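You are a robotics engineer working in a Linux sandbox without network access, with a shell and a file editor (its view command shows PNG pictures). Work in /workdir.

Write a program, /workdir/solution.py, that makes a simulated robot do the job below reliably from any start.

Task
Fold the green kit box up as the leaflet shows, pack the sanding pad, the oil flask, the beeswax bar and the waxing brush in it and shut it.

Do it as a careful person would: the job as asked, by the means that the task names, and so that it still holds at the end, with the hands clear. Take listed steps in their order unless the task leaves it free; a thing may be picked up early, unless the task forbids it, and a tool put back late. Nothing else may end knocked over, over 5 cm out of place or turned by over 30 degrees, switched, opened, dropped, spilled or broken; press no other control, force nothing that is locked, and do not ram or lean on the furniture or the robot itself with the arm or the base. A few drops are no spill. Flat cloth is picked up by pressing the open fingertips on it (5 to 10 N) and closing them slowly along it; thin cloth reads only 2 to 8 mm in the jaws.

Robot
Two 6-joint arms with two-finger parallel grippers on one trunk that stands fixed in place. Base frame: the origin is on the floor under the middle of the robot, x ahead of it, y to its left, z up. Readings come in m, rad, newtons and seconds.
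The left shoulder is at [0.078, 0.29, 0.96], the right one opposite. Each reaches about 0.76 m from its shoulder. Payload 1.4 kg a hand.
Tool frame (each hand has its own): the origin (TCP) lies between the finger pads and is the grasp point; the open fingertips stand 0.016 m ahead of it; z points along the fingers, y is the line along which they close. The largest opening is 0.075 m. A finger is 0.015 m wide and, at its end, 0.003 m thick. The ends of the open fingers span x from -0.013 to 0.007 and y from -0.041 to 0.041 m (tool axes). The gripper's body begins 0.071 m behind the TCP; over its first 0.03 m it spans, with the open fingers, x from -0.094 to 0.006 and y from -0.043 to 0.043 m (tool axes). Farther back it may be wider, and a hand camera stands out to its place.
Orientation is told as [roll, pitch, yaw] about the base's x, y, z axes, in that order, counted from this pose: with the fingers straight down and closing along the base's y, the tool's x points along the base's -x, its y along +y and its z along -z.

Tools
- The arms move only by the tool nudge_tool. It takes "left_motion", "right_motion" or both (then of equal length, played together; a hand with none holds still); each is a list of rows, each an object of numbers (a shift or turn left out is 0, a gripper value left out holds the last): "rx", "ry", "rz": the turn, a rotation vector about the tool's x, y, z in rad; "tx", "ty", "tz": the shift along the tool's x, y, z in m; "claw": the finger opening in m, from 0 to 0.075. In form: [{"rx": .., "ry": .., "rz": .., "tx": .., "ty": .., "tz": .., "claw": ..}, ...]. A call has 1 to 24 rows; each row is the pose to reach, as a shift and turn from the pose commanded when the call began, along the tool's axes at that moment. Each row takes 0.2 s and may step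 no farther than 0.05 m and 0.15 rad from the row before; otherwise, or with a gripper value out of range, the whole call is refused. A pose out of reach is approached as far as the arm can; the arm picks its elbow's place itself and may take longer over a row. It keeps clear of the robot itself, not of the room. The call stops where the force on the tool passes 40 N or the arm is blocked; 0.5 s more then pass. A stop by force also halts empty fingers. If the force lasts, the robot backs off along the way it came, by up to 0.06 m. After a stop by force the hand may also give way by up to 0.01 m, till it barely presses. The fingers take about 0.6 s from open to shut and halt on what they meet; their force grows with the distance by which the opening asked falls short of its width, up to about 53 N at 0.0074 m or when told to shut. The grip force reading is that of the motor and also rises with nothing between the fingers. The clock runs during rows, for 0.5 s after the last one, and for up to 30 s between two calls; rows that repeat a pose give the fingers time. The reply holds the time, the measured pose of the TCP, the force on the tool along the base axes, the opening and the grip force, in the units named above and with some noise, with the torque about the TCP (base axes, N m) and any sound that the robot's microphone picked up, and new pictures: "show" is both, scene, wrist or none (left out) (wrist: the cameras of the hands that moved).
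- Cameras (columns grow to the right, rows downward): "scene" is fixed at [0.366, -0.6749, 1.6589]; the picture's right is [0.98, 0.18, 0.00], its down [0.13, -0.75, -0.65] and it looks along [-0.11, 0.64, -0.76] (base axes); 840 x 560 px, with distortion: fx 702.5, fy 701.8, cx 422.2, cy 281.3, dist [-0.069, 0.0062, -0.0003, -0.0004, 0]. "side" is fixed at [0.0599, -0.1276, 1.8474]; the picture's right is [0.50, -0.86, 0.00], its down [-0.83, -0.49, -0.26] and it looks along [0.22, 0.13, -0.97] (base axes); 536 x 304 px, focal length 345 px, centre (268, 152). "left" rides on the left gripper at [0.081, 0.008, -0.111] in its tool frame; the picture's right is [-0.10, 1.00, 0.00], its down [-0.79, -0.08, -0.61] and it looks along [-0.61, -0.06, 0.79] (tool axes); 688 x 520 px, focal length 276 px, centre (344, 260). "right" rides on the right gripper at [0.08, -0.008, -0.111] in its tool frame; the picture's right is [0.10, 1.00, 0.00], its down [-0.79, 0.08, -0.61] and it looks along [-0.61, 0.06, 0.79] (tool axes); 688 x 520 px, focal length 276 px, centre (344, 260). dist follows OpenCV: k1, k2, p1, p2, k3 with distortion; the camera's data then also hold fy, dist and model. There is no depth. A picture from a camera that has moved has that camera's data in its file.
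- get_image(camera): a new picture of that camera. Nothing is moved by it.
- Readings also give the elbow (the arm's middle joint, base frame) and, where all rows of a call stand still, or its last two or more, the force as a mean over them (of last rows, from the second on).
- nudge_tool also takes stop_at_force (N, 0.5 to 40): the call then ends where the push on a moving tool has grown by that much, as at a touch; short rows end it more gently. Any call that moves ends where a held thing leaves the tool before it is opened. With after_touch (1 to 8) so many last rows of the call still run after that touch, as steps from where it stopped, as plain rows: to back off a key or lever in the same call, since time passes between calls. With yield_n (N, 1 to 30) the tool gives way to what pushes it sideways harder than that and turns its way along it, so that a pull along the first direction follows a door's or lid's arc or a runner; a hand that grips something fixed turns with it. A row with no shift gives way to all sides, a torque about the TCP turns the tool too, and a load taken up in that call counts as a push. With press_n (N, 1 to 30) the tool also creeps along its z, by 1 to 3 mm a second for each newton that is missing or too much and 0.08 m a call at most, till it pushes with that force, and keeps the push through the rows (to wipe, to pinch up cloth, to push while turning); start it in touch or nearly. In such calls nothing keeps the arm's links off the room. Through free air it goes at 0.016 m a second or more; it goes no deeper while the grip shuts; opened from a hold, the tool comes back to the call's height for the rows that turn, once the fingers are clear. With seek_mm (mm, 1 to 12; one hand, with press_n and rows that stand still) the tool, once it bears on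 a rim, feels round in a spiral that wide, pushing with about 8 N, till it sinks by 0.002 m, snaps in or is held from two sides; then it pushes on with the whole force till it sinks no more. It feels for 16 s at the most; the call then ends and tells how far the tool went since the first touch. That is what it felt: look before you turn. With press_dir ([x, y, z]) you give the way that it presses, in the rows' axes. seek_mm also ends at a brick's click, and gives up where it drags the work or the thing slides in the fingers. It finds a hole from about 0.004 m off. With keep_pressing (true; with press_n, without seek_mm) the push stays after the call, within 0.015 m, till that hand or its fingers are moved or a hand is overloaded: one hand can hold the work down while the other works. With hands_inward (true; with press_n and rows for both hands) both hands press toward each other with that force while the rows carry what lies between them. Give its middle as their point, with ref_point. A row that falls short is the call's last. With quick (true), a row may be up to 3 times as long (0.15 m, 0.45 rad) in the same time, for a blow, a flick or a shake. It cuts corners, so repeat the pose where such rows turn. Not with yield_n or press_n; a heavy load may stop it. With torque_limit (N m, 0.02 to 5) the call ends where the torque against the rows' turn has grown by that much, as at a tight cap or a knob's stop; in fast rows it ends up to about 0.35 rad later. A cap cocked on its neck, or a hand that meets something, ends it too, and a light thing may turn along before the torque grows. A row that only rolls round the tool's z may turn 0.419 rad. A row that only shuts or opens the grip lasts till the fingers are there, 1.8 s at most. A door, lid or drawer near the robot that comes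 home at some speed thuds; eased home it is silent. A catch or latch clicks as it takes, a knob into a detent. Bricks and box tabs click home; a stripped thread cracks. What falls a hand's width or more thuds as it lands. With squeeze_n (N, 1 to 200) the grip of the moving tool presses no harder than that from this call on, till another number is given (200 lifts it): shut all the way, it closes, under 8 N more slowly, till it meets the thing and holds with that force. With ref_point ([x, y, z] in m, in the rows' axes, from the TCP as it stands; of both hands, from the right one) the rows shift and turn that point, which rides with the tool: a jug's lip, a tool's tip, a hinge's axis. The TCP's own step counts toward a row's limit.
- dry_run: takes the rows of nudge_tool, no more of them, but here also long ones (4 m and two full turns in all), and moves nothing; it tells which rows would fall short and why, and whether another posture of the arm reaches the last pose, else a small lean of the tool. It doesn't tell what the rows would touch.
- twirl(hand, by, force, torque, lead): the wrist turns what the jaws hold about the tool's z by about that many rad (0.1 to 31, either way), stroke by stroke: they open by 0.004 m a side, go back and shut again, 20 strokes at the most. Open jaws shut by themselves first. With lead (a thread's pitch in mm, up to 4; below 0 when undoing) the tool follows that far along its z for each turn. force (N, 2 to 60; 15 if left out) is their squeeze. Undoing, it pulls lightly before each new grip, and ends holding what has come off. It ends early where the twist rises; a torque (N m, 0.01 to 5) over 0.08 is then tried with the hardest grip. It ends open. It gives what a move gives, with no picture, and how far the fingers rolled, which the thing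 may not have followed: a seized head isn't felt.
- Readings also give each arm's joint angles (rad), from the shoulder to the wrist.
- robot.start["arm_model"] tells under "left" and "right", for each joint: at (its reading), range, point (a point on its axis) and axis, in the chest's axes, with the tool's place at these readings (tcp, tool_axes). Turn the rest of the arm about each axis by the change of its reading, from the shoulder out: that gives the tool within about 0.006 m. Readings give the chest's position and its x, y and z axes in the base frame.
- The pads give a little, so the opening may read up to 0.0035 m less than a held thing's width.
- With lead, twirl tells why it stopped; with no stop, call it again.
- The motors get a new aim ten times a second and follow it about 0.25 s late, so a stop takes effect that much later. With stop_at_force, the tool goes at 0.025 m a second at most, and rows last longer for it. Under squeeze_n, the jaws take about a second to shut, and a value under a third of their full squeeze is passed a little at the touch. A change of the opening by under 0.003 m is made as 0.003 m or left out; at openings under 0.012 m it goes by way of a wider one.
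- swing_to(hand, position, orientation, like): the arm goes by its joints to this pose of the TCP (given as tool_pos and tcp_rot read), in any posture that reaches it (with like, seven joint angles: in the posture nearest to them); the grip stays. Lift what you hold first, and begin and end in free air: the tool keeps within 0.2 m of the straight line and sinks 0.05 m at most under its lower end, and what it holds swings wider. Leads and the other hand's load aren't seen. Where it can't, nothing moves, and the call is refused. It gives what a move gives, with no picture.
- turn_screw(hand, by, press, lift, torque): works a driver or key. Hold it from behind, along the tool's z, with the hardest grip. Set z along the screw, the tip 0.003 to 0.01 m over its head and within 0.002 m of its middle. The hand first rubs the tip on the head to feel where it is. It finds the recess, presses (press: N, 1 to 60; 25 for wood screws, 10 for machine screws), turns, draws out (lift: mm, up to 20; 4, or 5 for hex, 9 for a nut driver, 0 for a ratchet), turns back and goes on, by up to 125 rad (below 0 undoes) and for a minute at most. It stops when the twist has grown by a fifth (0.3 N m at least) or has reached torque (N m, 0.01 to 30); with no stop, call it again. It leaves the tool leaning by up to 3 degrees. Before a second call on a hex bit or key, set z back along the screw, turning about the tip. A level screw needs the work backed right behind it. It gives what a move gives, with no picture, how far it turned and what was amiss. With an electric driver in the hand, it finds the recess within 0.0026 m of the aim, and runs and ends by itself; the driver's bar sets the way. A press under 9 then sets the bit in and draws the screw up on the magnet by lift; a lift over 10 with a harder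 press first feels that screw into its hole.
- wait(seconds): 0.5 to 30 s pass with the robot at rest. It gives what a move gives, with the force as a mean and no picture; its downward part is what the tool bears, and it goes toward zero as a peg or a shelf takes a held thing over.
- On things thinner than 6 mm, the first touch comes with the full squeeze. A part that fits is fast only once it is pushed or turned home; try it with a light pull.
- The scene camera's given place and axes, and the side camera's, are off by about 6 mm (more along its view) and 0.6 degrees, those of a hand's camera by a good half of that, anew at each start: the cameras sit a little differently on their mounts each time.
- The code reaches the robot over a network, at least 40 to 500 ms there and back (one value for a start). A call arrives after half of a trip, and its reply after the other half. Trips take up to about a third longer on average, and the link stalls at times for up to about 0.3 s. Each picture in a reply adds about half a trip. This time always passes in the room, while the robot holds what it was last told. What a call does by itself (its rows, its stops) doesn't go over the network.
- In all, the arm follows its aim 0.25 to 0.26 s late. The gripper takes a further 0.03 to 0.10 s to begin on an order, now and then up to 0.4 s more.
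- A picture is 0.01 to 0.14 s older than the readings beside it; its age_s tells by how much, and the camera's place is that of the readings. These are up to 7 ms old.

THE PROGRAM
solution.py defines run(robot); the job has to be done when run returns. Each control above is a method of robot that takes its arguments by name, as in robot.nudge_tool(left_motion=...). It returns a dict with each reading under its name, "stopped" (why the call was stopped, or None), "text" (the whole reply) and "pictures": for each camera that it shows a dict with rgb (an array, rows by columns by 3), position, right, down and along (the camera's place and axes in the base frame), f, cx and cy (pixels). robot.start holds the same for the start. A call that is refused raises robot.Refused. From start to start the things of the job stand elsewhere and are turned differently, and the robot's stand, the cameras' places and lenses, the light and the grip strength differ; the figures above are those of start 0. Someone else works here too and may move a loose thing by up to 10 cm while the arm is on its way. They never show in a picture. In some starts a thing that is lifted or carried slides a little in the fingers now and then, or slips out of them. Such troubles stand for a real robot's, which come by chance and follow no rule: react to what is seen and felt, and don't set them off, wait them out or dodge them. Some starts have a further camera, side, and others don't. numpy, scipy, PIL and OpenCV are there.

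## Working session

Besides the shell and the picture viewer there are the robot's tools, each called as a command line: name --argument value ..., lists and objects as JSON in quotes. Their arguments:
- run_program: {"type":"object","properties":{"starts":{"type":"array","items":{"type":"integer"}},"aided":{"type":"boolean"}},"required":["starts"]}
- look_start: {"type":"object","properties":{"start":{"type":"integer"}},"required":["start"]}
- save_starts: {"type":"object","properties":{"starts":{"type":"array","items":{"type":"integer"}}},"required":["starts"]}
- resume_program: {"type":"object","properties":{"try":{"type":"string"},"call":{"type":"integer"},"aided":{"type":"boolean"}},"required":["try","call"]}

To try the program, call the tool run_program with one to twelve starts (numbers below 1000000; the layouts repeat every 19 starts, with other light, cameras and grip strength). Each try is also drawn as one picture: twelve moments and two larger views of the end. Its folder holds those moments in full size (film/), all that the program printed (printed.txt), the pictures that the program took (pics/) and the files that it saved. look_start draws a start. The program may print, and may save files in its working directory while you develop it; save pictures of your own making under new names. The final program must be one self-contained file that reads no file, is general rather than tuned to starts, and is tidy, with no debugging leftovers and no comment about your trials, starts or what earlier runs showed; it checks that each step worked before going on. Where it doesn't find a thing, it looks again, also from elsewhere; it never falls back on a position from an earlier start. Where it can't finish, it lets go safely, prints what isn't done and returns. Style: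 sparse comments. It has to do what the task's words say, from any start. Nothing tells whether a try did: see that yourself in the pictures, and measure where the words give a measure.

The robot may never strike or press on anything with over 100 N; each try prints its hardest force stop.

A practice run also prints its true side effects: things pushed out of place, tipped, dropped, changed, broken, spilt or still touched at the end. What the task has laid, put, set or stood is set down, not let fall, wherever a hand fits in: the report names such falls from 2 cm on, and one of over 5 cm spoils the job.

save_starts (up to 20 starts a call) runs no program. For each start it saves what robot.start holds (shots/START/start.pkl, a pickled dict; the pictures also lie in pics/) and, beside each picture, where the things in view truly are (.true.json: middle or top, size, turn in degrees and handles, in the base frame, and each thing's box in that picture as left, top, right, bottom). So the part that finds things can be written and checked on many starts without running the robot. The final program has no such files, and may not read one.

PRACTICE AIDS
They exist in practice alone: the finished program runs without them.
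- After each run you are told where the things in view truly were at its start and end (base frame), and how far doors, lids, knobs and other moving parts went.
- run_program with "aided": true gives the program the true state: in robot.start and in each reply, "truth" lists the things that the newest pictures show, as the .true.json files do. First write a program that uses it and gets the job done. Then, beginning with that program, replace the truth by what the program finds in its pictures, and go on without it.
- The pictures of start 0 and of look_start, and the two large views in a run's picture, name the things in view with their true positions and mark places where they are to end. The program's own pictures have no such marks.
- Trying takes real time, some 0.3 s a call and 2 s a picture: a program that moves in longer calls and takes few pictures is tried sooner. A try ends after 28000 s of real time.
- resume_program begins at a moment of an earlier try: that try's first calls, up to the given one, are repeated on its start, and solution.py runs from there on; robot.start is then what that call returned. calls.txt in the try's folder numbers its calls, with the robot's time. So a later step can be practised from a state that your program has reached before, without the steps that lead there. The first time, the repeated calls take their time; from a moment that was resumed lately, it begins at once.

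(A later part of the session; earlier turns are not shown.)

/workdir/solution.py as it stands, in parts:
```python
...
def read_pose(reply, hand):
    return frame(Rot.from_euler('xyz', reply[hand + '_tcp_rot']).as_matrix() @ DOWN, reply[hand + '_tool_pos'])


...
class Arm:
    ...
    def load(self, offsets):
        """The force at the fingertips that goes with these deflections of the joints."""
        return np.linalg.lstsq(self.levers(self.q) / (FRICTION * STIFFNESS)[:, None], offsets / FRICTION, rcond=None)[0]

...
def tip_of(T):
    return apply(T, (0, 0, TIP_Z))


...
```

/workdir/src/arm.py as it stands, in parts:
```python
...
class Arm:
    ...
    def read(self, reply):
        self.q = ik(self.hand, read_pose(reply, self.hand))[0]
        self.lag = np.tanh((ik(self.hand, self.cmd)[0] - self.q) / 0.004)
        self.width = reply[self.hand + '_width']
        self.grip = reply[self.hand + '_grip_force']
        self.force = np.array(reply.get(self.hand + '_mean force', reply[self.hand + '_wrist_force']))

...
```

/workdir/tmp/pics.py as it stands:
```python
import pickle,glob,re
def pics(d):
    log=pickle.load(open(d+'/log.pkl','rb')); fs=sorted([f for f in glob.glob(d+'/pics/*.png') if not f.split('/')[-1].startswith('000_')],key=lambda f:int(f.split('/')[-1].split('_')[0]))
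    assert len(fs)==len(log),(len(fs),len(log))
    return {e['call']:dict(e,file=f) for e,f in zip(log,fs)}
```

```bash
cd /workdir; cat pl.sh sum.sh tr.sh; ./pl.sh 046_start41 packed 75 210
```

```text
#!/bin/bash
# pl.sh RUN MARK nlines width : the log after a mark, compact
awk -v m="MARK $2" 'f{print} index($0,m)==1{f=1}' /workdir/runs/$1/log.txt | sed -E 's/fw=(89|9.) wt=8. iw=9. //g; s/[lr](s|fe|be|w)=(7[5-9]|8.|9.) //g; s/ +/ /g; s/\[ /[/g; s/np.float64//g; s/load \[[^]]*\] //; s/; the commanded.*//; s/\.([] ])/\1/g' | head -${3:-30} | cut -c1-${4:-130}
#!/bin/bash
# overview of a run without the traces
for d in /workdir/runs/$1*; do echo "== $(basename $d)"; grep -v "^   [0-9]\|holder\|STOP call\|^  [0-9]* look" $d/log.txt | sed -E 's/fw=(89|9.) wt=8. iw=9. //g; s/[lr]s=(89|9.) //g; s/[lr]fe=(89|90) //g; s/[lr]be=8[6-9] //g; s/ \| 0\.[0-9]+ 0\.[0-9]+ -?[0-9]+//; s/pose \[[^]]*\] -?[0-9.]+//; s/\(.(base|lid|wall top)., /(/; s/ reach 0\.[0-9]//; s/ \{\}//; s/; the commanded.*//; s/, /,/g' | cut -c1-${2:-140} | awk '/^=>/{printf " %s", $0; next} {printf "\n%s", $0}' ; echo; done
#!/bin/bash
# tr.sh RUN from to : the traces of some calls
awk -v a=$2 -v b=$3 '{n=$1+0; if($1=="=>")n=$2; if(n>0)c=n; if(c>=a&&c<=b)print}' /workdir/runs/$1/log.txt | sed -E 's/fw=(89|9.) wt=8. iw=9. //g; s/[lr]be=(8[6-9]|90) //g; s/ \| 0\.[0-9]+ 0\.[0-9]+ -?[0-9]+//; s/ +/ /g; s/\[ /[/g' | cut -c1-${4:-150}
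ITEMS ('pad', array([41., 26., 12])) ('flask', array([-37., 20., 12])) ('bar', array([35., -31., 12])) ('brush', array([-45., -33., 12]))
=> 801 bw=15 fl=55 | 0.449 0.139 -180 || m 10 v0 pose [-14.8 -6.2] 0.0 
=> 803 bw=15 fl=55 | 0.449 0.139 -180 || m 5 v0 pose [-14.8 -6.1] 0.0 
 805 look left 0.90 [0.4 -4.1 -0.4] pose [-14.7 -3 ] 0.3 
 806 l err [-2 1.9 -2.4] w 0/-1 g 40 bw=15 fl=55 | 0.449 0.139 -180
SETBACK the left hand did not go where it was told
 SWING left None
 SWING right None
 SWING left None
 SWING right None
=> 830 bw=15 fl=55 | 0.449 0.139 -180 || m 0 v0 pose [-13.2 -4.5] 0.3 
=> 832 bw=15 fl=55 | 0.449 0.139 -180 || m 11 v0 pose [-14.8 -6.4] 0.2 
=> 834 bw=15 fl=55 | 0.449 0.139 -180 || m 6 v0 pose [-14.8 -6.6] 0.2 fl:52/55 
 837 look left 0.89 [0.3 -1.4 -0.5] pose [-15.2 -6.5] -0.0 fl:52/55
 838 l err [-1.7 -0.3 -2.3] w 0/-1 g 37 bw=15 fl=55 | 0.449 0.139 -180
 holder left tip err [-7.9 -0.6 -4.7] F [-3.6 0.7 21.7]
r shut the lid ((0, 50, -30, 180, 45, 0), ('wall top', (0.0035, 0.07), 162, 28, 270)) cost 7.5 reach 0.1 {}
l tuck (0, 35, 0, 270) cost 0.1
 841 look right 0.81 [-0.3 -0.4 -1 ] pose [-14.6 -6.1] 0.0 
 842 r err [-0.5 1.5 -0.1] w 0/-1 g 40 bw=15 fl=55 | 0.449 0.139 -180
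 843 r bw:55 err [2.2 -1.7 0.3] w 0/0 g 40 bw=31 li=34 fl=55 | 0.449 0.139 -180
 844 r bw:80 err [-0 3.9 3.3] w 35/35 g 0 bw=66 li=25 fl=55 | 0.449 0.139 -180
 845 r bw:90 li:10 err [-3.7 3 0.8] w 70/70 g 0 bw=81 li=26 fl=55 | 0.449 0.139 -180
 846 r li:30 err [-3.5 0.9 -3.6] w 70/70 g 0 bw=90 li=30 fl=55 | 0.450 0.139 -180
 847 r li:43 err [-2.8 -1.5 -2.8] w 70/70 g 0 bw=90 li=42 fl=55 | 0.450 0.139 -180
 848 r li:56 err [-4.1 -0.4 -5.7] w 70/70 g 0 bw=90 li=55 fl=55 | 0.450 0.139 -180
 853 r li:67 err [-3.7 1.2 -5.5] w 70/70 g 0 bw=90 li=65 fl=55 | 0.450 0.140 -179
 855 look scene left 0.91 [-0.7 -0.4 0 ] pose [-14.9 -6.5] -1.1 lbe:81/90 rbe:83/90
 856 l bw:88 li:68 err [-0.9 1.3 -1.5] w 0/0 g 37 bw=90 li=65 fl=55 | 0.450 0.140 -179
 857 l bw:88 li:68 err [-0.9 -0.5 -0.9] w 0/0 g 38 bw=90 li=65 fl=55 | 0.450 0.140 -179
 858 l bw:88 li:68 err [0.8 0 1.2] w 0/0 g 38 bw=90 li=65 fl=55 | 0.450 0.140 -179
 859 l bw:88 li:68 fl:64 err [0.3 1.2 -1 ] w 0/0 g 38 bw=90 li=66 fl=66 | 0.450 0.140 -179
 860 l bw:88 li:68 fl:78 err [0.3 0.7 -0.9] w 0/0 g 38 bw=90 li=67 fl=82 | 0.450 0.140 -179
 861 l bw:88 li:68 fl:88 err [-2.7 -1.8 -1.1] w 0/0 g 38 bw=86 li=75 fl=86 | 0.450 0.140 -179
 862 l bw:87 li:69 fl:97 err [1.6 0.1 3.4] w 0/0 g 37 bw=86 li=76 fl=86 | 0.450 0.140 -179
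 863 l bw:87 li:71 fl:101 err [-0.6 -6 1.7] w 0/0 g 37 bw=86 li=76 fl=86 | 0.450 0.140 -179
 864 l bw:87 li:74 fl:100 err [-0.1 -7.2 1.3] w 0/0 g 37 bw=86 li=76 fl=85 | 0.450 0.140 -179
 865 l bw:87 li:77 fl:99 err [-1.2 -5.8 -0.2] w 0/0 g 38 bw=87 li=74 fl=85 | 0.450 0.140 -179
 867 r bw:87 li:93 err [-4.1 -0.8 -3.7] w 70/70 g 0 bw=90 li=87 fl=19 | 0.450 0.140 -179
 868 r err [-6.1 -1.1 -3.5] w 70/70 g 0 bw=90 li=88 fl=8 | 0.450 0.140 -179
 SWING left None
 SWING right None
=> 884 bw=38 li=49 fl=34 | 0.458 0.137 -177 || m 0 v0 pose [-14.9 -6 ] 0.1 bw:43/38 li:40/49 fl:55/34 lbe:81/88 BADEST
 887 look left 0.73 [-0.2 -5.2 0.2] pose [-15.2 -1.9] 0.1 bw:42/38 li:39/49 fl:55/34 lbe:81/85
 888 l err [-2.3 0.4 -2.6] w 0/-1 g 40 bw=38 li=49 fl=34 | 0.458 0.137 -177
SETBACK the left hand did not go where it was told
 SWING left None
 SWING right None
 SWING left None
 SWING right None
=> 912 bw=38 li=49 fl=34 | 0.458 0.137 -177 || m 0 v0 pose [-13.7 -5.9] -1.1 bw:43/38 li:40/49 fl:55/34 lbe:81/85 BADEST
 914 look left 0.66 [2.6 -4.5 -0.1] pose [-15.3 -2.4] 0.1 bw:42/38 li:39/49 fl:55/34 lbe:81/85
 915 l err [-3.3 0.1 -2.7] w 0/-1 g 40 bw=38 li=49 fl=34 | 0.458 0.137 -177
SETBACK the left hand did not go where it was told
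 SWING left None
 SWING right None
 SWING left None
 SWING right None
=> 939 bw=38 li=49 fl=34 | 0.458 0.137 -177 || m 0 v0 pose [-13.8 -8.9] 0.1 bw:53/38 li:30/49 fl:55/34 lbe:81/85 BADEST
 942 look left 0.70 [0.8 -6 -0.3] pose [-14.6 -3.7] 0.4 bw:50/38 li:28/49 fl:55/34 lbe:81/85
 943 l err [-3.3 -0.6 -3 ] w 0/-1 g 35 bw=38 li=49 fl=34 | 0.458 0.137 -177
 holder left tip err [-2.8 -0.2 -5.3] F [0.9 0.4 18 ]
r shut the lid ((0, 62, -30, 180, 45, 0), ('wall top', (0.0035, 0), 145, 46, 270)) cost 7.2 reach 0.3 {}
l tuck (0, 35, 0, 45) cost 0.3
 946 look right 0.00 [-0.2 0 0.4] pose [-14.6 -3.7] 0.4 bw:50/38 li:28/49 fl:55/34 lbe:81/85
 948 look scene side 0.73 pose [-15.7 -3.1] 0.1 bw:49/38 li:29/49 fl:55/34 lbe:81/85
 949 r err [-1.8 -0 -2.9] w 0/-1 g 36 bw=38 li=49 fl=34 | 0.458 0.137 -177
 950 r bw:53 err [1.3 14.1 22.3] w 0/0 g 37 bw=58 li=50 fl=34 | 0.458 0.137 -177
 951 r bw:59 err [0.1 5.1 8.3] w 0/0 g 37 bw=59 li=50 fl=34 | 0.458 0.137 -177
 952 r bw:65 err [0.1 1.7 0.6] w 0/0 g 37 bw=64 li=50 fl=34 | 0.458 0.137 -177
 953 r bw:72 err [0 0.1 -1 ] w 0/0 g 37 bw=68 li=52 fl=34 | 0.458 0.137 -177
 954 r bw:78 err [-0 -0.8 -2.1] w 0/0 g 36 bw=73 li=54 fl=34 | 0.458 0.137 -177
 955 r bw:84 err [-0.5 -2.2 -2.6] w 0/0 g 36 bw=78 li=55 fl=34 | 0.458 0.137 -177
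 956 r bw:90 err [-0.9 -1.1 -3.2] w 0/0 g 37 bw=85 li=55 fl=34 | 0.458 0.137 -177
 958 r bw:89 li:56 err [0.3 0.3 -3.8] w 69/70 g 0 bw=85 li=71 fl=34 | 0.458 0.137 -177
```

```bash
cd /workdir; for s in 50 51 42; do echo == $s; ./pl.sh 046_start$s packed 34 150 | sed -E 's/ \| 0\.[0-9]+ 0\.[0-9]+ -?[0-9]+//; s/w [0-9]+\/[-0-9]+ g [0-9]+ //'; done
```

```text
== 50
ITEMS ('pad', array([-47., -31., 12])) ('flask', array([23., -33., 12])) ('bar', array([-44., 20., 12])) ('brush', array([34., 24., 12]))
=> 855 bw=11 li=4 fl=56 || m 11 v1 pose [-16.9 -2.2] 1.2 bw:16/11 li:-1/4 lw:95/85 rbe:84/80 
=> 857 bw=11 li=4 fl=56 || m 8 v0 pose [-17.1 -1.3] 0.4 bw:16/11 li:-1/4 lw:94/85 
 859 look left 0.73 [-0.5 -1.6 0.7] pose [-16.4 0.2] 0.5 bw:16/11 li:-1/4 lw:94/85
 860 l err [-2 -0.2 -2.4] bw=11 li=4 fl=56
 holder left tip err [-3.3 2 -6.3] F [-0.4 -0.3 16.6]
r shut the lid ((0, 50, -30, 180, 45, 0), ('wall top', (0.0035, 0.04), 127, 46, 270)) cost 6.7 reach 0.8 {}
l tuck (0, 35, 0, 0) cost 0.0
 863 look right 0.56 [-0 0.6 -0.2] pose [-15.4 0.2] 0.5 bw:16/11 li:-1/4 lw:94/85
 865 look scene side 0.88 pose [-15.5 1 ] 0.3 bw:16/11 li:-1/4 lw:94/85
 866 r err [2.6 0.5 0.4] bw=11 li=4 fl=56
 867 r bw:56 err [-1 -1.6 1.2] bw=20 li=45 fl=56 tilt 3
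 868 r bw:81 err [-2.2 1.5 -0.3] bw=22 li=77 fl=56 tilt 3
 869 r bw:90 li:10 err [4.9 0.8 12.7] bw=39 li=75 fl=56 tilt 3
SETBACK the right hand did not go where it was told
 SWING right None
 SWING left None
 SWING left None
 SWING right None
=> 893 bw=16 li=34 fl=55 || m 0 v0 pose [-13.5 0.5] -0.9 li:40/34 lw:94/84 
=> 895 bw=16 li=34 fl=55 || m 6 v0 pose [-16.4 0.1] -0.2 lw:94/84 
=> 897 bw=16 li=34 fl=55 || m 10 v0 pose [-16.3 -0 ] -0.1 lw:94/84 
 899 look left 0.68 [0.1 -1.2 0 ] pose [-15.9 1.1] 0.1 lw:94/84
 900 l err [-0.1 -0.5 -1.6] bw=16 li=34 fl=55
 holder left tip err [-1.9 4.2 -5.4] F [-0.8 0 17.5]
r shut the lid ((-0.025, 62, -15, 180, 45, 20), ('wall top', (0.0035, 0.04), 107, 38, 270)) cost 9.3 reach 0.0 {'table': -3, 'box': -2}
l tuck (0, 25, 0, 270) cost 0.3
 TRAVEL right cost 12
 903 look right 0.64 [0.6 0.9 -1.8] pose [-15.8 1 ] 0.0 lw:94/84
 904 r err [0.4 1.7 0.4] bw=16 li=34 fl=55
 905 r err [0.7 4.5 14.1] bw=25 li=38 fl=55
 906 r bw:28 err [1.5 1.6 3.7] bw=27 li=46 fl=55
 907 r bw:41 err [0.8 3.8 4.9] bw=40 li=48 fl=55
 908 r bw:53 err [-1.2 0.8 0.9] bw=48 li=48 fl=55
== 51
ITEMS ('pad', array([-40., 21., 12])) ('flask', array([-43., -29., 12])) ('bar', array([35., -30., 12])) ('brush', array([35., 26., 12]))
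=> 787 bw=14 li=2 fl=57 || m 10 v0 pose [-19 -0.5] -0.3 rbe:83/77 
=> 789 bw=14 li=2 fl=57 || m 10 v0 pose [-19 -0.5] -0.3 
 791 look left 0.92 [0.9 -1 -0.4] pose [-19.6 0.1] -0.4 
 792 l err [-0.5 -0.1 -1.2] bw=14 li=2 fl=57
 holder left tip err [-6.6 2.3 -5.2] F [-3 -0.6 19.5]
r fold the right back ear ((0.047, 'left', 14, 0, 12, 0, 1), ('wall top', (0.0035, 0), 153, 38, 180)) cost 1.1 reach 0.0 {}
 795 look right 0.86 [-0.6 -0.2 0.8] pose [-19.4 0.5] -0.2 
 796 r err [-11.4 -0.4 -7.8] bw=14 li=2 fl=57
 797 r err [1.4 -4.5 -3.3] bw=14 li=2 fl=57
 798 r err [-0.3 -0.7 0.2] bw=14 li=2 fl=57
 800 r rbe:85 err [-0.2 -2.7 -5.7] bw=14 li=2 fl=57
 801 r rbe:92 err [-0.8 -2.8 -3.8] bw=14 li=2 fl=57
 802 r rbe:99 err [1.5 2.5 3.9] bw=14 li=2 fl=57 rbe=102
 803 r rbe:102 err [0.4 2.8 3.5] bw=14 li=2 fl=57 rbe=105
=> 810 bw=14 li=2 fl=57 || m 7 v1 pose [-17.2 -1.5] -0.5 
 814 look left 0.93 [-0.2 -2.8 0.1] pose [-18.6 0.1] -0.8 
 815 l err [-4 -0.9 -2.8] bw=14 li=3 fl=57
 holder left tip err [-3.4 2 -3.5] F [-0.9 0.3 16.9]
r shut the lid ((0, 50, -30, 180, 45, 20), ('wall top', (0.0035, 0.04), 132, 46, 270)) cost 8.3 reach 0.0 {}
l tuck (0, 35, 0, 0) cost 0.0
 819 look right 0.67 [-1.5 2.1 0.6] pose [-18.2 -1.5] -0.7 
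 820 r err [-6.8 -3.7 -5.6] bw=14 li=3 fl=57
 821 r bw:54 err [0.1 8.8 4 ] bw=51 li=10 fl=57
 822 r bw:79 err [0.1 2.3 -1.2] bw=72 li=13 fl=57
 823 r bw:90 li:10 err [-6.4 3.5 -7 ] bw=90 li=13 fl=57
 824 r li:30 err [-2.8 -2.5 -10.4] bw=90 li=30 fl=57
 825 r li:43 err [-3 -3.5 -10.9] bw=90 li=44 fl=57
 826 r li:56 err [-7.2 -6 -18 ] bw=90 li=62 fl=57
 830 r li:67 err [-18.8 -10.8 -28.4] bw=90 li=85 fl=40
 832 look scene left 0.68 [4.4 -4.7 -0.3] pose [-17.6 1.7] -0.4 bw:86/90 li:66/85 fl:56/39 lbe:84/90 rbe:85/90
 833 l bw:88 li:64 err [0.5 -0.3 -0.4] bw=90 li=85 fl=39
 834 l bw:88 li:64 err [-0.2 -0.5 -0.8] bw=90 li=85 fl=39
 835 l bw:88 li:64 err [-1.4 -0 0 ] bw=90 li=85 fl=39
== 42
ITEMS ('pad', array([37., -32., 12])) ('flask', array([42., 23., 12])) ('bar', array([-42., 23., 12])) ('brush', array([-44., -28., 12]))
=> 788 bw=15 fl=54 || m 7 v0 pose [-21.7 0.7] -0.9 rbe:85/77 
=> 794 bw=15 fl=54 || m 10 v2 pose [-20.9 0.4] -0.8 
 796 look left 0.38 [0.2 -0.3 -0 ] pose [-20.9 0.4] -0.8 
 798 look scene side 0.92 pose [-21.8 -3.7] -0.6 
 799 l err [-1.9 -0.2 -3.5] bw=15 fl=54
 holder left tip err [-6.5 -1.5 -5 ] F [-3.3 1 21.2]
r fold the right back ear ((0.047, 'left', 24, 0, 12, 15, 1), ('wall top', (0.0035, 0), 158, 38, 180)) cost 3.0 reach 0.0 {'arm': 0}
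 803 look right 0.51 [0.3 -0.5 -2 ] pose [-21.8 -3.7] -0.6 
 805 look scene side 1.00 pose [-21.8 -5.6] -0.6 
 806 r err [-3 1.2 -3.7] bw=15 fl=54
 807 r err [3 2.3 4.6] bw=15 fl=54
 808 r err [-0.9 -2 -0.6] bw=15 fl=54
 810 r rbe:83 err [0.6 -3 1 ] bw=15 fl=54
 811 r rbe:90 err [-0.9 -1.5 -0.4] bw=15 fl=54
 812 r rbe:98 err [-2 0.1 -3.6] bw=15 fl=54
 813 r rbe:102 err [-0.2 -0.4 -0.6] bw=15 fl=54 rbe=102
=> 820 bw=15 fl=54 || m 7 v1 pose [-22.1 -6.2] -0.4 
 824 look left 0.54 [0.3 0.3 0.6] pose [-23.1 -6.2] -0.4 
 826 look scene side 0.80 pose [-21.8 -7.6] -0.7 
 827 l err [-1.5 0.3 -2.5] bw=15 fl=54
 holder left tip err [-2.2 0.7 -3 ] F [-0.3 1.7 17.5]
r shut the lid ((-0.025, 50, -30, 180, 45, 20), ('wall top', (0.0035, 0.04), 136, 46, 270)) cost 9.1 reach 0.1 {}
l tuck (0, 35, 0, 0) cost 0.0
 831 look right 0.26 [0.5 0.1 -0.1] pose [-23.8 -8.6] -1.7 bw:16/4
 833 look scene side 0.77 pose [-20.8 -9.3] -1.5 bw:16/4
 834 r err [-0.7 0.9 0.7] bw=4 li=-3 fl=52
 835 r bw:55 err [1.4 5 5.5] bw=7 li=-3 fl=52
 836 r bw:80 err [-1.2 1.4 2.1] bw=7 li=-3 fl=52
 837 r bw:90 li:10 err [-5.1 2.6 -1.4] bw=7 li=-3 fl=52
 838 r li:30 err [-4 -3 -9.8] bw=7 li=-3 fl=52
 839 r li:43 err [-4.2 -2.3 -10.1] bw=7 li=-3 fl=52
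SETBACK the right hand did not go where it was told
 SWING right None
```

```bash
cd /workdir; cat > tmp/ps.py <<'E'
import sys,glob,re
for d in sorted(glob.glob(f'/workdir/runs/{sys.argv[1]}*')):
    L=open(d+'/log.txt').read().split('\n')
    i=[k for k,l in enumerate(L) if l.startswith('MARK packed')]
    if not i and len(sys.argv)<3: continue
    print('==',d.split('/')[-1], re.findall(r'\| (.*)',L[i[0]])[0] if i else ''); out=''
    for l in L[i[0] if i else 0:]:
        g=lambda k:(re.findall(r'\b'+k+r'=(-?\d+)',l) or ['0'])[0]
        s=f"{g('bw')}/{g('li')}/{g('fl')}"
        if re.match(r'   \d',l):
            h=l.split()[1]
            if not out.endswith(s): out+=' '+('' if h=='r' else 'l')+s
        elif l.startswith(('SETB','TROUB','CRASH','  STOPPED')): out+=' ['+l.strip()[:60]+']'
        elif 'shut the lid' in l: out+='\n  '+l[0]+re.sub(r"[ ']|walltop|np.float64",'',l[14:].split('reach')[0])
        elif ' tuck ' in l: out+=' T'+l[7:].split('cost')[0].replace(' ','')
        elif 'fold the' in l: out+='\n  EAR'
        elif l.startswith('=>') and not out.endswith('=>'+s): out+=' =>'+s
    print(out[:int(sys.argv[2]) if len(sys.argv)>2 else 1100])
E
python3 tmp/ps.py 046
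```

```text
== 046_start41 0.449 0.139 -180
 =>15/0/55 [SETBACK the left hand did not go where it was told] =>15/0/55
  r((0,50,-30,180,45,0),(walltop,(0.0035,0.07),162,28,270))cost7.5 T(0,35,0,270) 15/0/55 31/34/55 66/25/55 81/26/55 90/30/55 90/42/55 90/55/55 90/65/55 l90/66/66 l90/67/82 l86/75/86 l86/76/86 l86/76/85 l87/74/85 90/87/19 90/88/8 =>38/49/34 [SETBACK the left hand did not go where it was told] =>38/49/34 [SETBACK the left hand did not go where it was told] =>38/49/34
  r((0,62,-30,180,45,0),(walltop,(0.0035,0),145,46,270))cost7.2 T(0,35,0,45) 38/49/34 58/50/34 59/50/34 64/50/34 68/52/34 73/54/34 78/55/34 85/55/34 85/71/34 87/89/27 88/91/7 88/91/-2 =>84/65/19
  r((0,40,-30,180,45,0),(walltop,(0.0035,0),125,46,270))cost7.5 T(0,35,-15,270) 80/57/20 84/67/20 85/70/20 l85/72/32 l85/72/37 l85/73/48 l85/73/64 l85/72/72 l85/72/88 l85/69/90 l85/71/78 l85/73/72 l86/76/65 89/90/9 89/90/3 =>84/64/24 [TROUBLE could not shut the lid]
== 046_start42 0.436 0.217 -178
 =>15/0/54
  EAR 15/0/54 =>15/0/54
  r((-0.025,50,-30,180,45,20),(walltop,(0.0035,0.04),136,46,270))cost9.1 T(0,35,0,0) 4/-3/52 7/-3/52 [SETBACK the right hand did not go where it was told] =>7/-3/51
  r((-0.025,50,-30,180,45,20),(walltop,(0.0035,0.04),137,46,270))cost9.5 T(0,35,0,90) 7/-2/52 43/19/52 68/22/52 83/23/52 90/28/52 90/43/52 90/56/52 90/66/52 l90/66/54 l90/66/58 l90/66/69 l90/67/81 l90/68/90 l86/73/93 l86/75/94 l86/77/93 90/76/98 =>86/76/93 l88/95/85 =>88/95/85
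== 046_start44 0.438 0.192 180
 =>11/0/53
  EAR 11/0/53 12/0/53 =>12/0/53
  r((0,50,-30,180,45,20),(walltop,(0.0035,0),134,46,270))cost9.4 T(0,35,0,0) 12/0/53 52/8/53 75/11/53 90/13/53 90/31/53 90/45/53 90/56/53 90/64/53 l90/65/55 l90/66/63 l90/67/84 l90/67/96 l86/73/102 l86/75/108 l86/76/109 l86/79/104 90/76/98 =>86/79/94 l88/95/85 =>88/95/85
== 046_start46 0.374 0.315 177
 =>7/0/56 [TROUBLE no way to shut the lid]
== 046_start47 0.383 0.132 -180
 =>18/0/42
  r((-0.025,50,-15,180,45,0),(walltop,(0.0035,-0.04),104,38,270))cost7.5 T(0,35,0,0) 18/0/42 53/4/42 76/7/42 90/10/42 90/28/42 90/41/42 90/56/42 90/66/42 l90/66/44 l90/68/54 l90/68/88 l89/72/88 l86/75/100 l86/75/105 l86/78/106 l86/80/103 89/92/88 89/93/87 =>89/93/87
== 046_start49 0.416 0.208 180
 =>13/0/54
  EAR 13/0/54 =>13/0/54
  EAR 13/0/54 =>13/0/54
  r((0,50,-30,180,45,20),(walltop,(0.0035,0.07),157,28,270))cost9.7 T(0,35,0,0) 14/0/54 53/4/54 76/8/54 90/10/54 90/28/54 90/42/54 90/55/54 90/65/54 l90/67/67 l90/67/82 l90/68/96 l86/72/100 l86/74/104 l86/76/103 l86/79/99 90/75/98 =>86/78/94 l88/95/85 =>88/95/85
== 046_start50 0.435 0.154 177
 =>11/4/56
  r((0,50,-30,180,45,0),(walltop,(0.0035,0.04),127,46,270))cost6.7 T(0,35,0,0) 11/4/56 20/45/56 22/77/56 39/75/56 [SETBACK the right hand did not go where it was told] =>16/34/55
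  r((-0.025,62,-15,180,45,20),(walltop,(0.0035,0.04),107,38,270))cost9.3 T(0,25,0,270) 16/34/55 25/38/55 27/46/55 40/48/55 48/48/55 59/49/55 70/51/55 81/51/55 85/72/56 87/87/44 [SETBACK the right hand did not go where it was told] =>51/52/44 [SETBACK the box is not where it was] =>51/52/44 l50/52/44
  r((-0.025,50,-30,180,45,10),(walltop,(0.0035,0.04),131,46,270))cost9.5 T(0,35,0,0) 51/52/44 60/54/44 57/62/44 58/62/44 59/61/44 66/58/44 67/57/44 85/72/45 87/87/44 l87/88/36 91/86/34 =>52/54/52
  r((0,50,-30,0,45,20),(walltop,(0.0035,0),138,46,270))cost11.9 T(0,35,15,0) [SETBACK the box is not where it was] =>52/54/52
  r((-0.025,50,-30,0,38,20),(walltop,(0.0035,0),138,46,270))cost12.0 T(0,35,0,315) [SETBACK the box is not where it was] =>52/54/52 [TROUBLE could not shut the lid]
== 046_start51 0.426 0.190 -179
 =>14/2/57
  EAR 14/2/57 =>14/2/57 l14/3/57
  r((0,50,-30,180,45,20),(walltop,(0.0035,0.04),132,46,270))cost8.3 T(0,35,0,0) 14/3/57 51/10/57 72/13/57 90/13/57 90/30/57 90/44/57 90/62/57 90/85/40 l90/85/39 l90/86/38 l90/86/34 l90/86/31 90/76/44 =>52/52/46
  r((-0.025,50,-30,0,45,20),(walltop,(0.0035,0.07),-215,38,270))cost14.5 T(0,35,0,90) 52/52/46 [SETBACK the right hand did not go where it was told] =>51/52/46 l52/52/46
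  r((-0.025,50,-30,0,45,20),(walltop,(0.0035,0.07),-215,38,270))cost14.8 T(0,35,15,90) 51/52/46 62/53/46 61/60/46 63/59/46 70/56/46 77/56/46 81/57/46 86/73/46 87/87/44 l87/88/41 l87/88/34 90/86/37 =>52/54/49 [TROUBLE no way to shut the lid]
== 046_start52 0.394 0.134 -178
 =>17/0/51
  r((-0.025,50,-15,180,45,0),(walltop,(0.0035,0),124,38,270))cost7.3 T(0,35,0,0) 18/0/51 54/5/51 76/8/51 90/12/51 90/32/51 90/47/51 90/57/51 90/67/51 l90/68/62 l90/68/82 l90/71/89 l86/75/95 l86/76/100 l86/78/101 l87/81/97 88/95/85 =>88/95/85
== 046_start56 0.378 0.147 -179
 =>16/0/51
  r((-0.025,50,-15,180,45,0),(walltop,(0.0035,0),124,38,270))cost7.1 T(0,35,0,0) 16/0/51 51/8/51 73/11/51 90/11/51 90/31/51 90/46/51 90/58/51 90/68/51 l90/68/54 l90/69/65 l90/70/83 l90/70/97 l88/72/105 l88/73/109 l89/76/108 l87/81/98 90/92/88 =>89/93/87
```

```bash
cd /workdir; ./pl.sh 046_start43 folded 60 170 | grep -v "^ [0-9]* [lr] err" | sed -E 's/ \| 0\.[0-9]+ 0\.[0-9]+ -?[0-9]+//' | head -42; echo; ./pl.sh 046_start53 back 200 150 | grep -v "^ [0-9]* [lr] " | tail -22
```

```text
 585 see r pad [-0 0] -3 brush [0 4] -0
 587 see r flask [-1 -1] 1 bar [-2 2] -0
l carry waxing brush (90, -15, 0) [-108 153] (0, 0) cost 11.9
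 591 see l brush [0 -3] 1
 594 see l brush [-1 -2] 1
 grip 67 15.9
 slip 0 fit 0.58 [-1.2 -4.3 10.5]
 605 look scene side 1.00 pose [-10.4 1.1] 0.2 
 613 see l brush [0 -2] -1
r carry beeswax bar (0, -40, 0) [-40 22] (0, 0) cost 3.4
 616 see r bar [0 1] -1
 619 see r bar [1 -1] -3
 grip 33 16.0
 slip -8 fit 0.66 [-3.3 -0.4 4 ]
 635 see r
r carry sanding pad (0, -22, 0) [-40 -31] (0, 0) cost 1.7
 637 see r pad [-2 -2] 1
 640 see r pad [-3 -2] -1
 grip 39 15.8
 slip -0 fit 0.76 [-3.1 0.1 10.5]
 656 see r pad [1 0] 0
r carry oil flask (0, -22, 0) [40 -31] (0, 13) cost 4.1
 658 see r flask [-1 -0] 1

=> 589 bw=19 li=4 fl=11 lw=24 rw=21 | 0.402 0.128 178 || m 9 v0 pose [0.4 -2.7] 0.4 
MARK back 589 t 1038.3 bw=19 li=4 fl=11 lw=24 rw=21 | 0.402 0.128 178
 593 look left 0.69 [1.5 2.1 0.4] pose [-1.2 -3.7] 0.0 
 holder left tip err [-4.6 4.8 -6.2] F [-1.7 1.6 20.5]
r fold the left wing ((-0.015, 5, -42, 0), ('lid', (0.02, 0), 156, 38, 180)) cost 2.7 reach 0.0 {'box': -4}
 597 look right 0.95 [-2.8 2.3 7 ] bw:21/16 fl:15/11
=> 627 bw=16 fl=11 rw=21 | 0.403 0.124 178 tilt 17 || m 15 v1 bw:21/16 fl:15/11 
 631 look left 0.29 [-0.1 -0.4 0.1] pose [-1.6 -5.1] -1.1 bw:21/13 fl:15/10
 633 look scene side 0.40 pose [-1.6 -5.1] -1.1 bw:21/13 fl:15/10
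SETBACK the box is not where it was
 SWING left None
 SWING right None
=> 649 bw=13 li=2 fl=10 rw=21 | 0.403 0.127 178 || m 13 v2 pose [-0.5 -3.1] -0.1 bw:21/13 fl:15/10 rw:-11/21 BADEST
 653 look left 0.28 [0 -0.3 0.1] pose [-0.5 -3.1] -0.1 bw:21/13 fl:15/10 rw:-11/21
 655 look scene side 0.32 pose [-0.5 -3.1] -0.1 bw:21/13 fl:15/10 rw:-11/21
SETBACK the box is not where it was
 SWING left None
 SWING right None
 SWING left None
 SWING right None
TROUBLE the box is not to be seen
END 691 1209.1 bw=13 li=2 fl=10 rw=21 | 0.403 0.127 178
```

```bash
cd /workdir; cat src/box.py; cat src/arm.py | sed -n 1,134p
```

```text
# ---------------------------------------------------------------- the box
# Flat, in mm: the base's middle is the origin, the front wall lies toward +y and the lid toward -y.
TABLE = 0.74
CARD = 0.003


def panel_table():
    """For each panel: its parent, a point of its crease, the way it runs from there, and its outline."""
    def rect(x0, x1, y0, y1):
        return [(x0, y0), (x1, y0), (x1, y1), (x0, y1)]
    wing = [(87.1, -134), (96, -136), (105.5, -142.3), (114.5, -152.8), (123.3, -166.5), (131.8, -183), (131.8, -242.4), (87.1, -259.5)]
    ear = [(95, 70.8), (142.6, 70.8), (142.6, 112), (132.7, 131), (95, 131)]
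    table = {
        'base': (None, (0, 0), (1, 0), rect(-91.5, 91.5, -74.1, 74.1)),
        'front wall': ('base', (0, 74.1), (0, 1), rect(-92.8, 92.8, 74.1, 127)),
        'wall top': ('front wall', (0, 127), (0, 1), rect(-88.8, 88.8, 127, 134)),
        'inner wall': ('wall top', (0, 134), (0, 1), [(-88.6, 134), (88.6, 134), (85.3, 186), (-85.3, 186)]),
        'back wall': ('base', (0, -74.1), (0, -1), rect(-91.8, 91.8, -127.1, -74.1)),
        'lid': ('back wall', (0, -127.1), (0, -1), rect(-87.3, 87.3, -264.9, -127.1)),
        'flap': ('lid', (0, -264.9), (0, -1), [(-82, -264.9), (82, -264.9), (71.5, -309.4), (-71.5, -309.4)])}
    for s, name in ((1, 'left'), (-1, 'right')):
        table[name + ' side'] = ('base', (91.5 * s, 0), (s, 0), rect(91.5 * s, 144.6 * s, -72.2, 72.2))
        table[name + ' wing'] = ('lid', (87.1 * s, -212), (s, 0), [(x * s, y) for x, y in wing])
        for t, end in ((1, 'front'), (-1, 'back')):
            table[f'{name} {end} ear'] = (name + ' side', (118.8 * s, 70.8 * t), (0, t), [(x * s, y * t) for x, y in ear])
    return table


class Panel:
    """Its own frame lies in the crease, x running out along the card and z out of its inner face."""

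    def __init__(self, parent, pivot, out, outline):
        self.parent = parent
        self.flat = frame(np.c_[[*out, 0], [-out[1], out[0], 0], EZ], np.r_[pivot, 1.5] / 1000)
        self.outline = apply(inv(self.flat), np.c_[outline, np.full(len(outline), 1.5)] / 1000)
        self.low, self.high = self.outline.min(0) - EZ * CARD / 2, self.outline.max(0) + EZ * CARD / 2
        self.length, self.width = self.high[0], self.high[1] - self.low[1]


PANELS = {name: Panel(*entry) for name, entry in panel_table().items()}
LINKS = {name: inv(PANELS[p.parent].flat) @ p.flat if p.parent else p.flat for name, p in PANELS.items()}


def bend(angle):
    c, s = np.cos(rad(angle)), np.sin(rad(angle))
    return frame([[c, 0, -s], [0, 1, 0], [s, 0, c]])


def kept_angle(angle):
    """What a crease keeps of a fold."""
    return max(0.0, 0.56 * (angle - 12), 0.65 * angle - 14.4)


class Box:
    def __init__(self, pose, angles=None):
        self.pose, self.angles = pose, dict(angles or dict.fromkeys(PANELS, 0.0))
        self.frames = {}
        for name, panel in PANELS.items():
            self.frames[name] = self.frames.get(panel.parent, pose) @ LINKS[name] @ bend(self.angles[name])

    def folded(self, angles):
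        return Box(self.pose, {**self.angles, **angles})

    def moved(self, pose):
        return Box(pose, self.angles)

    def crease(self, name):
        return self.frames[PANELS[name].parent] @ LINKS[name]

    def gaps(self, spheres, names=PANELS):
        out = np.full(len(spheres), 1.0)
        for name in names:
            F, panel = self.frames[name], PANELS[name]
            p = (spheres[:, :3] - F[:3, 3]) @ F[:3, :3]
            out = np.minimum(out, np.linalg.norm(p - np.clip(p, panel.low, panel.high), axis=1))
        return out - spheres[:, 3]


# ---------------------------------------------------------------- true arm pose from the readings
FRICTION = np.array([4.5, 12.0, 10.0, 7.5, 7.5, 7.0]) / 1000
STIFFNESS = np.array([75.0, 75.0, 80.0, 14.0, 12.0, 10.0])
BACKLASH = np.array([3.4, 0.7, 0.3, 0.3, 0.8, 0.7]) / 1000
# joint offsets, sag per N m, base turn and shift, camera turn and shift
PRIOR_MEAN = np.r_[np.zeros(6), 0.001, 0.001, 0.01, 0.01, np.zeros(12)]
PRIOR_SD = np.r_[[0.015] * 3, [0.045] * 3, 0.001, 0.0015, 0.005, 0.008, [0.006] * 3, [0.003] * 3, [0.005] * 3, [0.003] * 3]
TIP_Z = 0.016


def gravity_torques(hand, q):
    T, pts, axes = chain(hand, q)
    mass = np.array([1.47, 0.98, 0.47, 0.4, 0.9])
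    at = np.array([(pts[1] + pts[2]) / 2, (pts[2] + pts[3]) / 2, pts[3], pts[4], apply(T, [-0.044, 0, -0.11])])
    out = []
    for j in range(1, 5):
        lever = mass[j - 1:] @ (at[j - 1:] - pts[j])
        out.append(9.81 * (lever[0] * axes[j][1] - lever[1] * axes[j][0]))
    return np.array(out)


class Arm:
    def __init__(self, hand, start):
        self.hand = hand
        self.x = PRIOR_MEAN.copy()
        self.mount = inv(read_pose(start, hand)) @ cam_pose(start['pictures'][hand])
        self.resync(start)
        self.read(start)

    def resync(self, reply):
        self.cmd = read_pose(reply, self.hand)
        self.aim = self.spring = ik(self.hand, self.cmd)[0]
        self.way, self.bias, self.fade, self.strain = np.zeros((4, 6))

    def read(self, reply):
        self.q = ik(self.hand, read_pose(reply, self.hand))[0]
        self.lag = np.tanh((ik(self.hand, self.cmd)[0] - self.q) / 0.004)
        self.width = reply[self.hand + '_width']
        self.grip = reply[self.hand + '_grip_force']
        self.force = np.array(reply.get(self.hand + '_mean force', reply[self.hand + '_wrist_force']))

    def true_pose(self, q, lag, x=None, load=None):
        x = self.x if x is None else x
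        load = gravity_torques(self.hand, q) if load is None else load
        return frame(expm(x[10:13]), x[13:16]) @ fk(self.hand, q + x[:6] + np.r_[0, x[6:10] * load, 0] - BACKLASH * lag)

    def camera_mount(self, x=None):
        x = self.x if x is None else x
        return self.mount @ frame(expm(x[16:19]), x[19:22])

    @property
    def pose(self):
        return self.true_pose(self.q, self.lag)

    @property
    def goal(self):
        return self.true_pose(self.aim, np.zeros(6))

    def joints_for(self, T):
        x = self.x
        q, short = ik(self.hand, inv(frame(expm(x[10:13]), x[13:16])) @ T)
        return q - x[:6] - np.r_[0, x[6:10] * gravity_torques(self.hand, q), 0], short

    def reaches(self, T):
        q, short = self.joints_for(T)
        return short < 0.02 and (q > Q_LOW - 0.15).all() and (q < Q_HIGH + 0.15).all()

    def command(self, step):
        """The pose to command so that the soft joints come to the step's pose, or push from there with its force."""
        q = self.joints_for(step.T)[0]
        self.bias = np.where(np.abs(self.bias) > np.abs(self.fade), self.bias - self.fade, 0)
        offsets = self.bias + self.yielding(q, step.push, step.point)
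        offsets = offsets / max(1.0, self.overload(q, offsets))
        spring, self.strain = q + offsets, offsets * STIFFNESS
        self.way = np.clip(self.way + (spring - self.spring) / 0.004, -1, 1)
        self.aim, self.spring = q, spring
        return fk(self.hand, np.clip(spring + (FRICTION + BACKLASH) * self.way, Q_LOW, Q_HIGH))

    def overload(self, q, offsets):
        """Above 1, the arm would lag its aim so far that it counts as blocked."""
        lag = jacobian(self.hand, q) @ offsets
        return max(np.abs(offsets).max() / 0.166, np.linalg.norm(lag[:3]) / 0.112, np.linalg.norm(lag[3:]) / 0.31)

    def yielding(self, q, force, point):
        return self.levers(q, point) @ force / STIFFNESS

    def levers(self, q, point=(0, 0, TIP_Z)):
        T, pts, axes = chain(self.hand, q)
        return np.cross(axes, apply(T, point) - pts)

    def load(self, offsets):
        """The force at the fingertips that goes with these deflections of the joints."""
        return np.linalg.lstsq(self.levers(self.q) / (FRICTION * STIFFNESS)[:, None], offsets / FRICTION, rcond=None)[0]

    def make_up(self, gain, limit):
        """Aims farther by what the joints fall short; False once that takes the limit's force."""
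        self.bias = self.bias + gain * (self.aim - self.q + BACKLASH * self.lag)
        share = np.linalg.norm(self.load(self.bias)) / limit
        self.bias /= max(1.0, share)
        return share < 1

    def rows(self, targets):
        out = []
        for T, claw in targets:
            D = inv(self.cmd) @ T
            out.append(dict(zip(('tx', 'ty', 'tz', 'rx', 'ry', 'rz'), map(float, np.r_[D[:3, 3], logm(D[:3, :3])]))))
            if claw is not None:
                out[-1]['claw'] = float(np.clip(claw, 0, OPEN))
        self.cmd = targets[-1][0]
        return out


def between(A, B, t):
    return frame(A[:3, :3] @ expm(logm(A[:3, :3].T @ B[:3, :3]) * t), A[:3, 3] + (B[:3, 3] - A[:3, 3]) * t)


def line(A, B, step=0.03, turn=0.12):
    n = int(max(np.linalg.norm(B[:3, 3] - A[:3, 3]) / step, np.linalg.norm(logm(A[:3, :3].T @ B[:3, :3])) / turn)) + 1
    return [between(A, B, (i + 1) / n) for i in range(n)]


def tool(z, x=None, y=None):
    """Tool axes with z along z and with x or y as near as can be to the given way."""
    z = unit(z)
    x = np.cross(y, z) if x is None else np.asarray(x, float)
    x = unit(x - z * (x @ z))
    return np.c_[x, np.cross(z, x), z]


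def at_point(R, point, own=(0, 0, TIP_Z)):
    """The tool pose with axes R that puts the hand's own point at the given point."""
    return frame(R, np.asarray(point, float) - R @ np.asarray(own, float))
```

```bash
cd /workdir; ./tr.sh 046_start43 658 720 170 | head -40; ./tr.sh 046_start53 575 589 150; ls runs/046_start53/pics | tail -22 | tr '\n' ' '; cat tmp/show.py | head -20
```

```text
 658 see r flask [-1. -0.] 1
 659 r err [-6.7 -1.6 -5.8] load [-0.2 0. 2. ] w 58/58 g 0 bw=10 fl=55 ls=91 lw=88 lfe=90 lbe=81 rs=89 rw=91 rfe=90 rbe=81
 660 r err [4.2 -0.3 -0.2] load [-0.9 -0.1 2. ] w 58/58 g 0 bw=10 fl=55 ls=91 lw=88 lfe=90 lbe=81 rs=89 rw=91 rfe=90 rbe=81
 661 see r flask [-1. -0.] 1
 662 r err [3. -0.6 5.5] load [-0.8 -0.2 0.6] w 58/58 g 0 bw=10 fl=55 ls=91 lw=88 lfe=90 lbe=81 rs=89 rw=91 rfe=90 rbe=81
 663 r err [-3.6 0.3 -2.5] load [-0.5 -0.2 1.6] w 58/58 g 0 bw=10 fl=55 ls=91 lw=88 lfe=90 lbe=81 rs=89 rw=91 rfe=90 rbe=81
 664 r err [-2.1 0.1 -1.4] load [-0.4 -0.1 1.5] w 58/58 g 0 bw=10 fl=55 ls=91 lw=88 lfe=90 lbe=81 rs=89 rw=91 rfe=90 rbe=81
 664 r err [-2.1 0.1 -1.4] load [-0.4 -0.1 1.5] w 58/58 g 0 bw=10 fl=55 ls=91 lw=88 lfe=90 lbe=81 rs=89 rw=91 rfe=90 rbe=81
 grip 36 16.4
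 STOPPED stopped in row 10 (right hand): the held thing left the tool; the commanded pose is now the measured one
 STOP call 668 right rows 19 q [28.3 41.4 75. 39.3 8.6 24.2] last [47.2 54.2 60.6 38.1 16. 45. ]
SETBACK stopped in row 10 (right hand): the held thing left the tool; the commanded pose is now the measured one
 SWING right None
 672 see r
 674 see r
 676 see r
 682 see l
 685 see r
 687 see r
 689 see r
 691 see r
 693 see r
 695 see r
 698 see l
 700 see l
 702 see l
 705 see r
 707 see r
 709 see r
 712 see l
 714 see l
 716 see l
TROUBLE could not find the oil flask
END 716 1326.9 bw=2 li=-3 fl=50 ls=91 lw=88 lfe=90 lbe=81 rs=89 rw=91 rfe=90 rbe=81
 575 r err [-0.8 -4.5 0.9] load [3. 3.8 1.1] w 30/30 g 0 fl=15 ls=89 lw=24 lfe=90 lbe=82 rs=89 rw=21 rfe=90 rbe=83
 576 r err [-2.6 -2.3 0.1] load [4. 3.3 1.8] w 30/30 g 0 fl=15 ls=89 lw=24 lfe=90 lbe=82 rs=89 rw=21 rfe=90 rbe=83
 577 r err [-5.3 -3. -0.7] load [4.1 3.6 1.5] w 30/30 g 0 fl=15 ls=89 lw=24 lfe=90 lbe=82 rs=89 rw=21 rfe=90 rbe=83
 578 r err [-5.4 -3.6 -1.5] load [3.2 3. 2.3] w 30/30 g 0 fl=15 ls=89 lw=24 lfe=90 lbe=82 rs=89 rw=21 rfe=90 rbe=83
 579 r err [-1.4 -3.2 -0.7] load [3. 2.7 2.7] w 30/30 g 0 fl=15 ls=89 lw=24 lfe=90 lbe=82 rs=89 rw=21 rfe=90 rbe=83
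 580 r bw:3 fl:34 err [-1.7 -1.2 1.8] load [2.7 2.3 1.8] w 6/6 g 1 bw=3 fl=24 ls=89 lw=24 lfe=90 lbe=82 rs=89 rw=21 rfe=90 rbe=83
 581 r bw:20 li:4 fl:26 err [-1.1 0.5 -3. ] load [1.6 0.9 4.3] w 5/6 g 1 bw=14 fl=22 ls=89 lw=24 lfe=90 lbe=82 rs=89 rw=21 rfe=90 rbe=83
 582 r bw:60 li:4 fl:12 err [1.5 3.4 -3.4] load [2.7 3.5 -0.8] w 3/6 g 16 bw=50 fl=12 ls=89 lw=24 lfe=90 rs=89 rw=21 rfe=90
 583 r bw:90 li:4 fl:0 err [6.4 5.4 -2.9] load [2.5 3.9 -1.5] w 3/6 g 16 bw=85 li=14 fl=-3 ls=89 lw=24 lfe=90 rs=89 rw=21 rfe=90
 584 r bw:20 li:4 fl:26 err [-0.1 7.4 2.4] load [1.5 -0.3 2.7] w 5/6 g 1 bw=24 li=4 fl=16 ls=89 lw=24 lfe=90 lbe=82 rs=89 rw=21 rfe=90 rbe=83
 585 r bw:0 fl:36 err [0.1 3.8 8.4] load [2.7 1.9 0.5] w 6/6 g 4 bw=3 li=3 fl=22 ls=89 lw=24 lfe=90 lbe=82 rs=89 rw=21 rfe=90 rbe=83
=> 589 bw=19 li=4 fl=11 ls=89 lw=24 lfe=90 lbe=82 rs=89 rw=21 rfe=90 rbe=83 || m 9 v0 pose [0.4 -2.7] 0.4 
MARK back 589 t 1038.3 bw=19 li=4 fl=11 ls=89 lw=24 lfe=90 lbe=82 rs=89 rw=21 rfe=90 rbe=83
720_side.json 720_side.png 721_left.json 721_left.png 722_right.json 722_right.png 724_scene.json 724_scene.png 725_side.json 725_side.png 726_left.json 726_left.png 727_right.json 727_right.png 729_scene.json 729_scene.png 730_side.json 730_side.png 731_left.json 731_left.png 732_right.json 732_right.png import sys,cv2,numpy as np
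sys.path.insert(0,'/workdir/tmp')
from pics import pics
# show.py RUN cols scale call call ...
P=pics('/workdir/runs/'+sys.argv[1]); cols=int(sys.argv[2]); sc=float(sys.argv[3]); ims=[]
for c in sys.argv[4:]:
    c,*crop=c.split(':')
    im=cv2.imread(P[int(c)]['file'] if c.isdigit() else __import__('glob').glob(f'/workdir/runs/{sys.argv[1]}/film/{c[1:]}_*')[0])
    if crop: x0,y0,x1,y1=map(int,crop[0].split(',')); im=im[y0:y1,x0:x1]
    im=cv2.resize(im,(int(688*sc),int(520*sc)),interpolation=cv2.INTER_AREA if im.shape[1]>688*sc else cv2.INTER_CUBIC)
    im=(255*(im/255.)**0.8).astype('u1'); cv2.putText(im,c,(3,14),0,0.5,(0,255,255),1); ims.append(im)
while len(ims)%cols: ims.append(np.zeros_like(ims[0]))
cv2.imwrite('/workdir/tmp/a.png',np.vstack([np.hstack(ims[k:k+cols]) for k in range(0,len(ims),cols)]))
```

```bash
cd /workdir; cat > tmp/gr.py <<'E'
import sys,pickle,glob
sys.path.insert(0,'/workdir')
from solution import *
def go(d,lo,hi):
    rec,arms=pickle.load(open(d+'/record.pkl','rb'))
    for r in rec:
        if lo<=r['call']<=hi:
            rp=r['reply']; h=list(r['rows'])[0]; T=read_pose(rp,h)
            t={x['name']:x for x in rp.get('truth') or []}
            print(r['call'],h[0],len(r['rows'][h]),'tip',(tip_of(T)*1000).round(),'w',round(rp[h+'_width']*1000,1),'g',rp[h+'_grip_force'],[(k.split()[1],(np.array(v['centre'])*1000).round(),v.get('tilt'),v['yaw']) for k,v in t.items() if k==sys.argv[4]], 't',rp['time'])
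go('runs/'+sys.argv[1],int(sys.argv[2]),int(sys.argv[3]))
E
python3 tmp/gr.py 046_start43 663 671 "oil flask"; cat tmp/pc.py | head -30; python3 tmp/show.py 046_start43 3 0.5 661 672 674 676 682 712; python3 -c "
import json,glob
for f in glob.glob('/workdir/shots/0/*scene*.true.json'):
    for x in json.load(open(f)):
        if 'flask' in str(x.get('name')): print(x)
"
```

```text
663 r 1 tip [ 498. -222.  746.] w 57.5 g 0.0 [('flask', array([ 504., -224.,  749.]), 0, 3.0)] t 1206.7
664 r 1 tip [ 499. -223.  744.] w 57.5 g 0.1 [('flask', array([ 504., -224.,  749.]), 0, 3.0)] t 1207.7
665 r 3 tip [ 503. -223.  746.] w 35.7 g 16.0 [('flask', array([ 504., -223.,  750.]), 0, 4.0)] t 1210.0
666 r 2 tip [ 502. -224.  745.] w 35.7 g 16.4 [('flask', array([ 504., -223.,  749.]), 0, 4.0)] t 1211.2
667 r 3 tip [ 503. -224.  789.] w 35.7 g 16.2 [('flask', array([ 503., -223.,  792.]), 1, 4.0)] t 1212.9
668 r 19 tip [514. -67. 852.] w 4.2 g 0.0 [('flask', array([474., -85., 753.]), 179, -51.0)] t 1217.0
669 r 3 tip [514. -67. 852.] w 30.0 g 0.0 [('flask', array([474., -85., 753.]), 179, -51.0)] t 1218.7
670 r 4 tip [514. -67. 852.] w 30.0 g 0.1 [('flask', array([474., -85., 753.]), 179, -51.0)] t 1220.3
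import re,glob,sys
for d in sorted(glob.glob(f'/workdir/runs/{sys.argv[1]}*')):
    L=open(d+'/log.txt').read().split('\n'); out=[]
    idx=[i for i,l in enumerate(L) if re.match('[lr] carry',l)]+[len(L)]
    for a,b in zip(idx,idx[1:]):
        B=L[a:b]; g=[i for i,l in enumerate(B) if l.startswith('  grip')]
        if not g: continue
        err=lambda l:[round(float(x)) for x in re.search(r'err \[(.*?)\]',l)[1].split()]
        tr=[l for l in B[g[0]:] if ' err [' in l]; pre=[l for l in B[:g[0]] if ' err [' in l]
        pose=lambda l:[float(x) for x in l.split('|')[-1].split()[:3]]
        mv=round(1000*sum((x-y)**2 for x,y in zip(pose(tr[-1])[:2],pose(pre[-1])[:2]))**.5) if tr else '?'
        h=re.sub(r'\s+',' ',B[0]).replace('carry ','').replace('.]',']').replace('. ',' ').replace('[ ','[').replace(', ',',').replace('cost ','c'); h=h[0]+' '+h.split(' ',2)[2]
        out.append(f"{h} z{err(pre[-1])[2]} {str(err(tr[-1])).replace(' ','') if tr else ''}{f' mv{mv}' if mv else ''}"+(' SB' if any('SETBACK' in l for l in B) else ''))
    if out: print(d[-2:],'; '.join(out[:5]))
```

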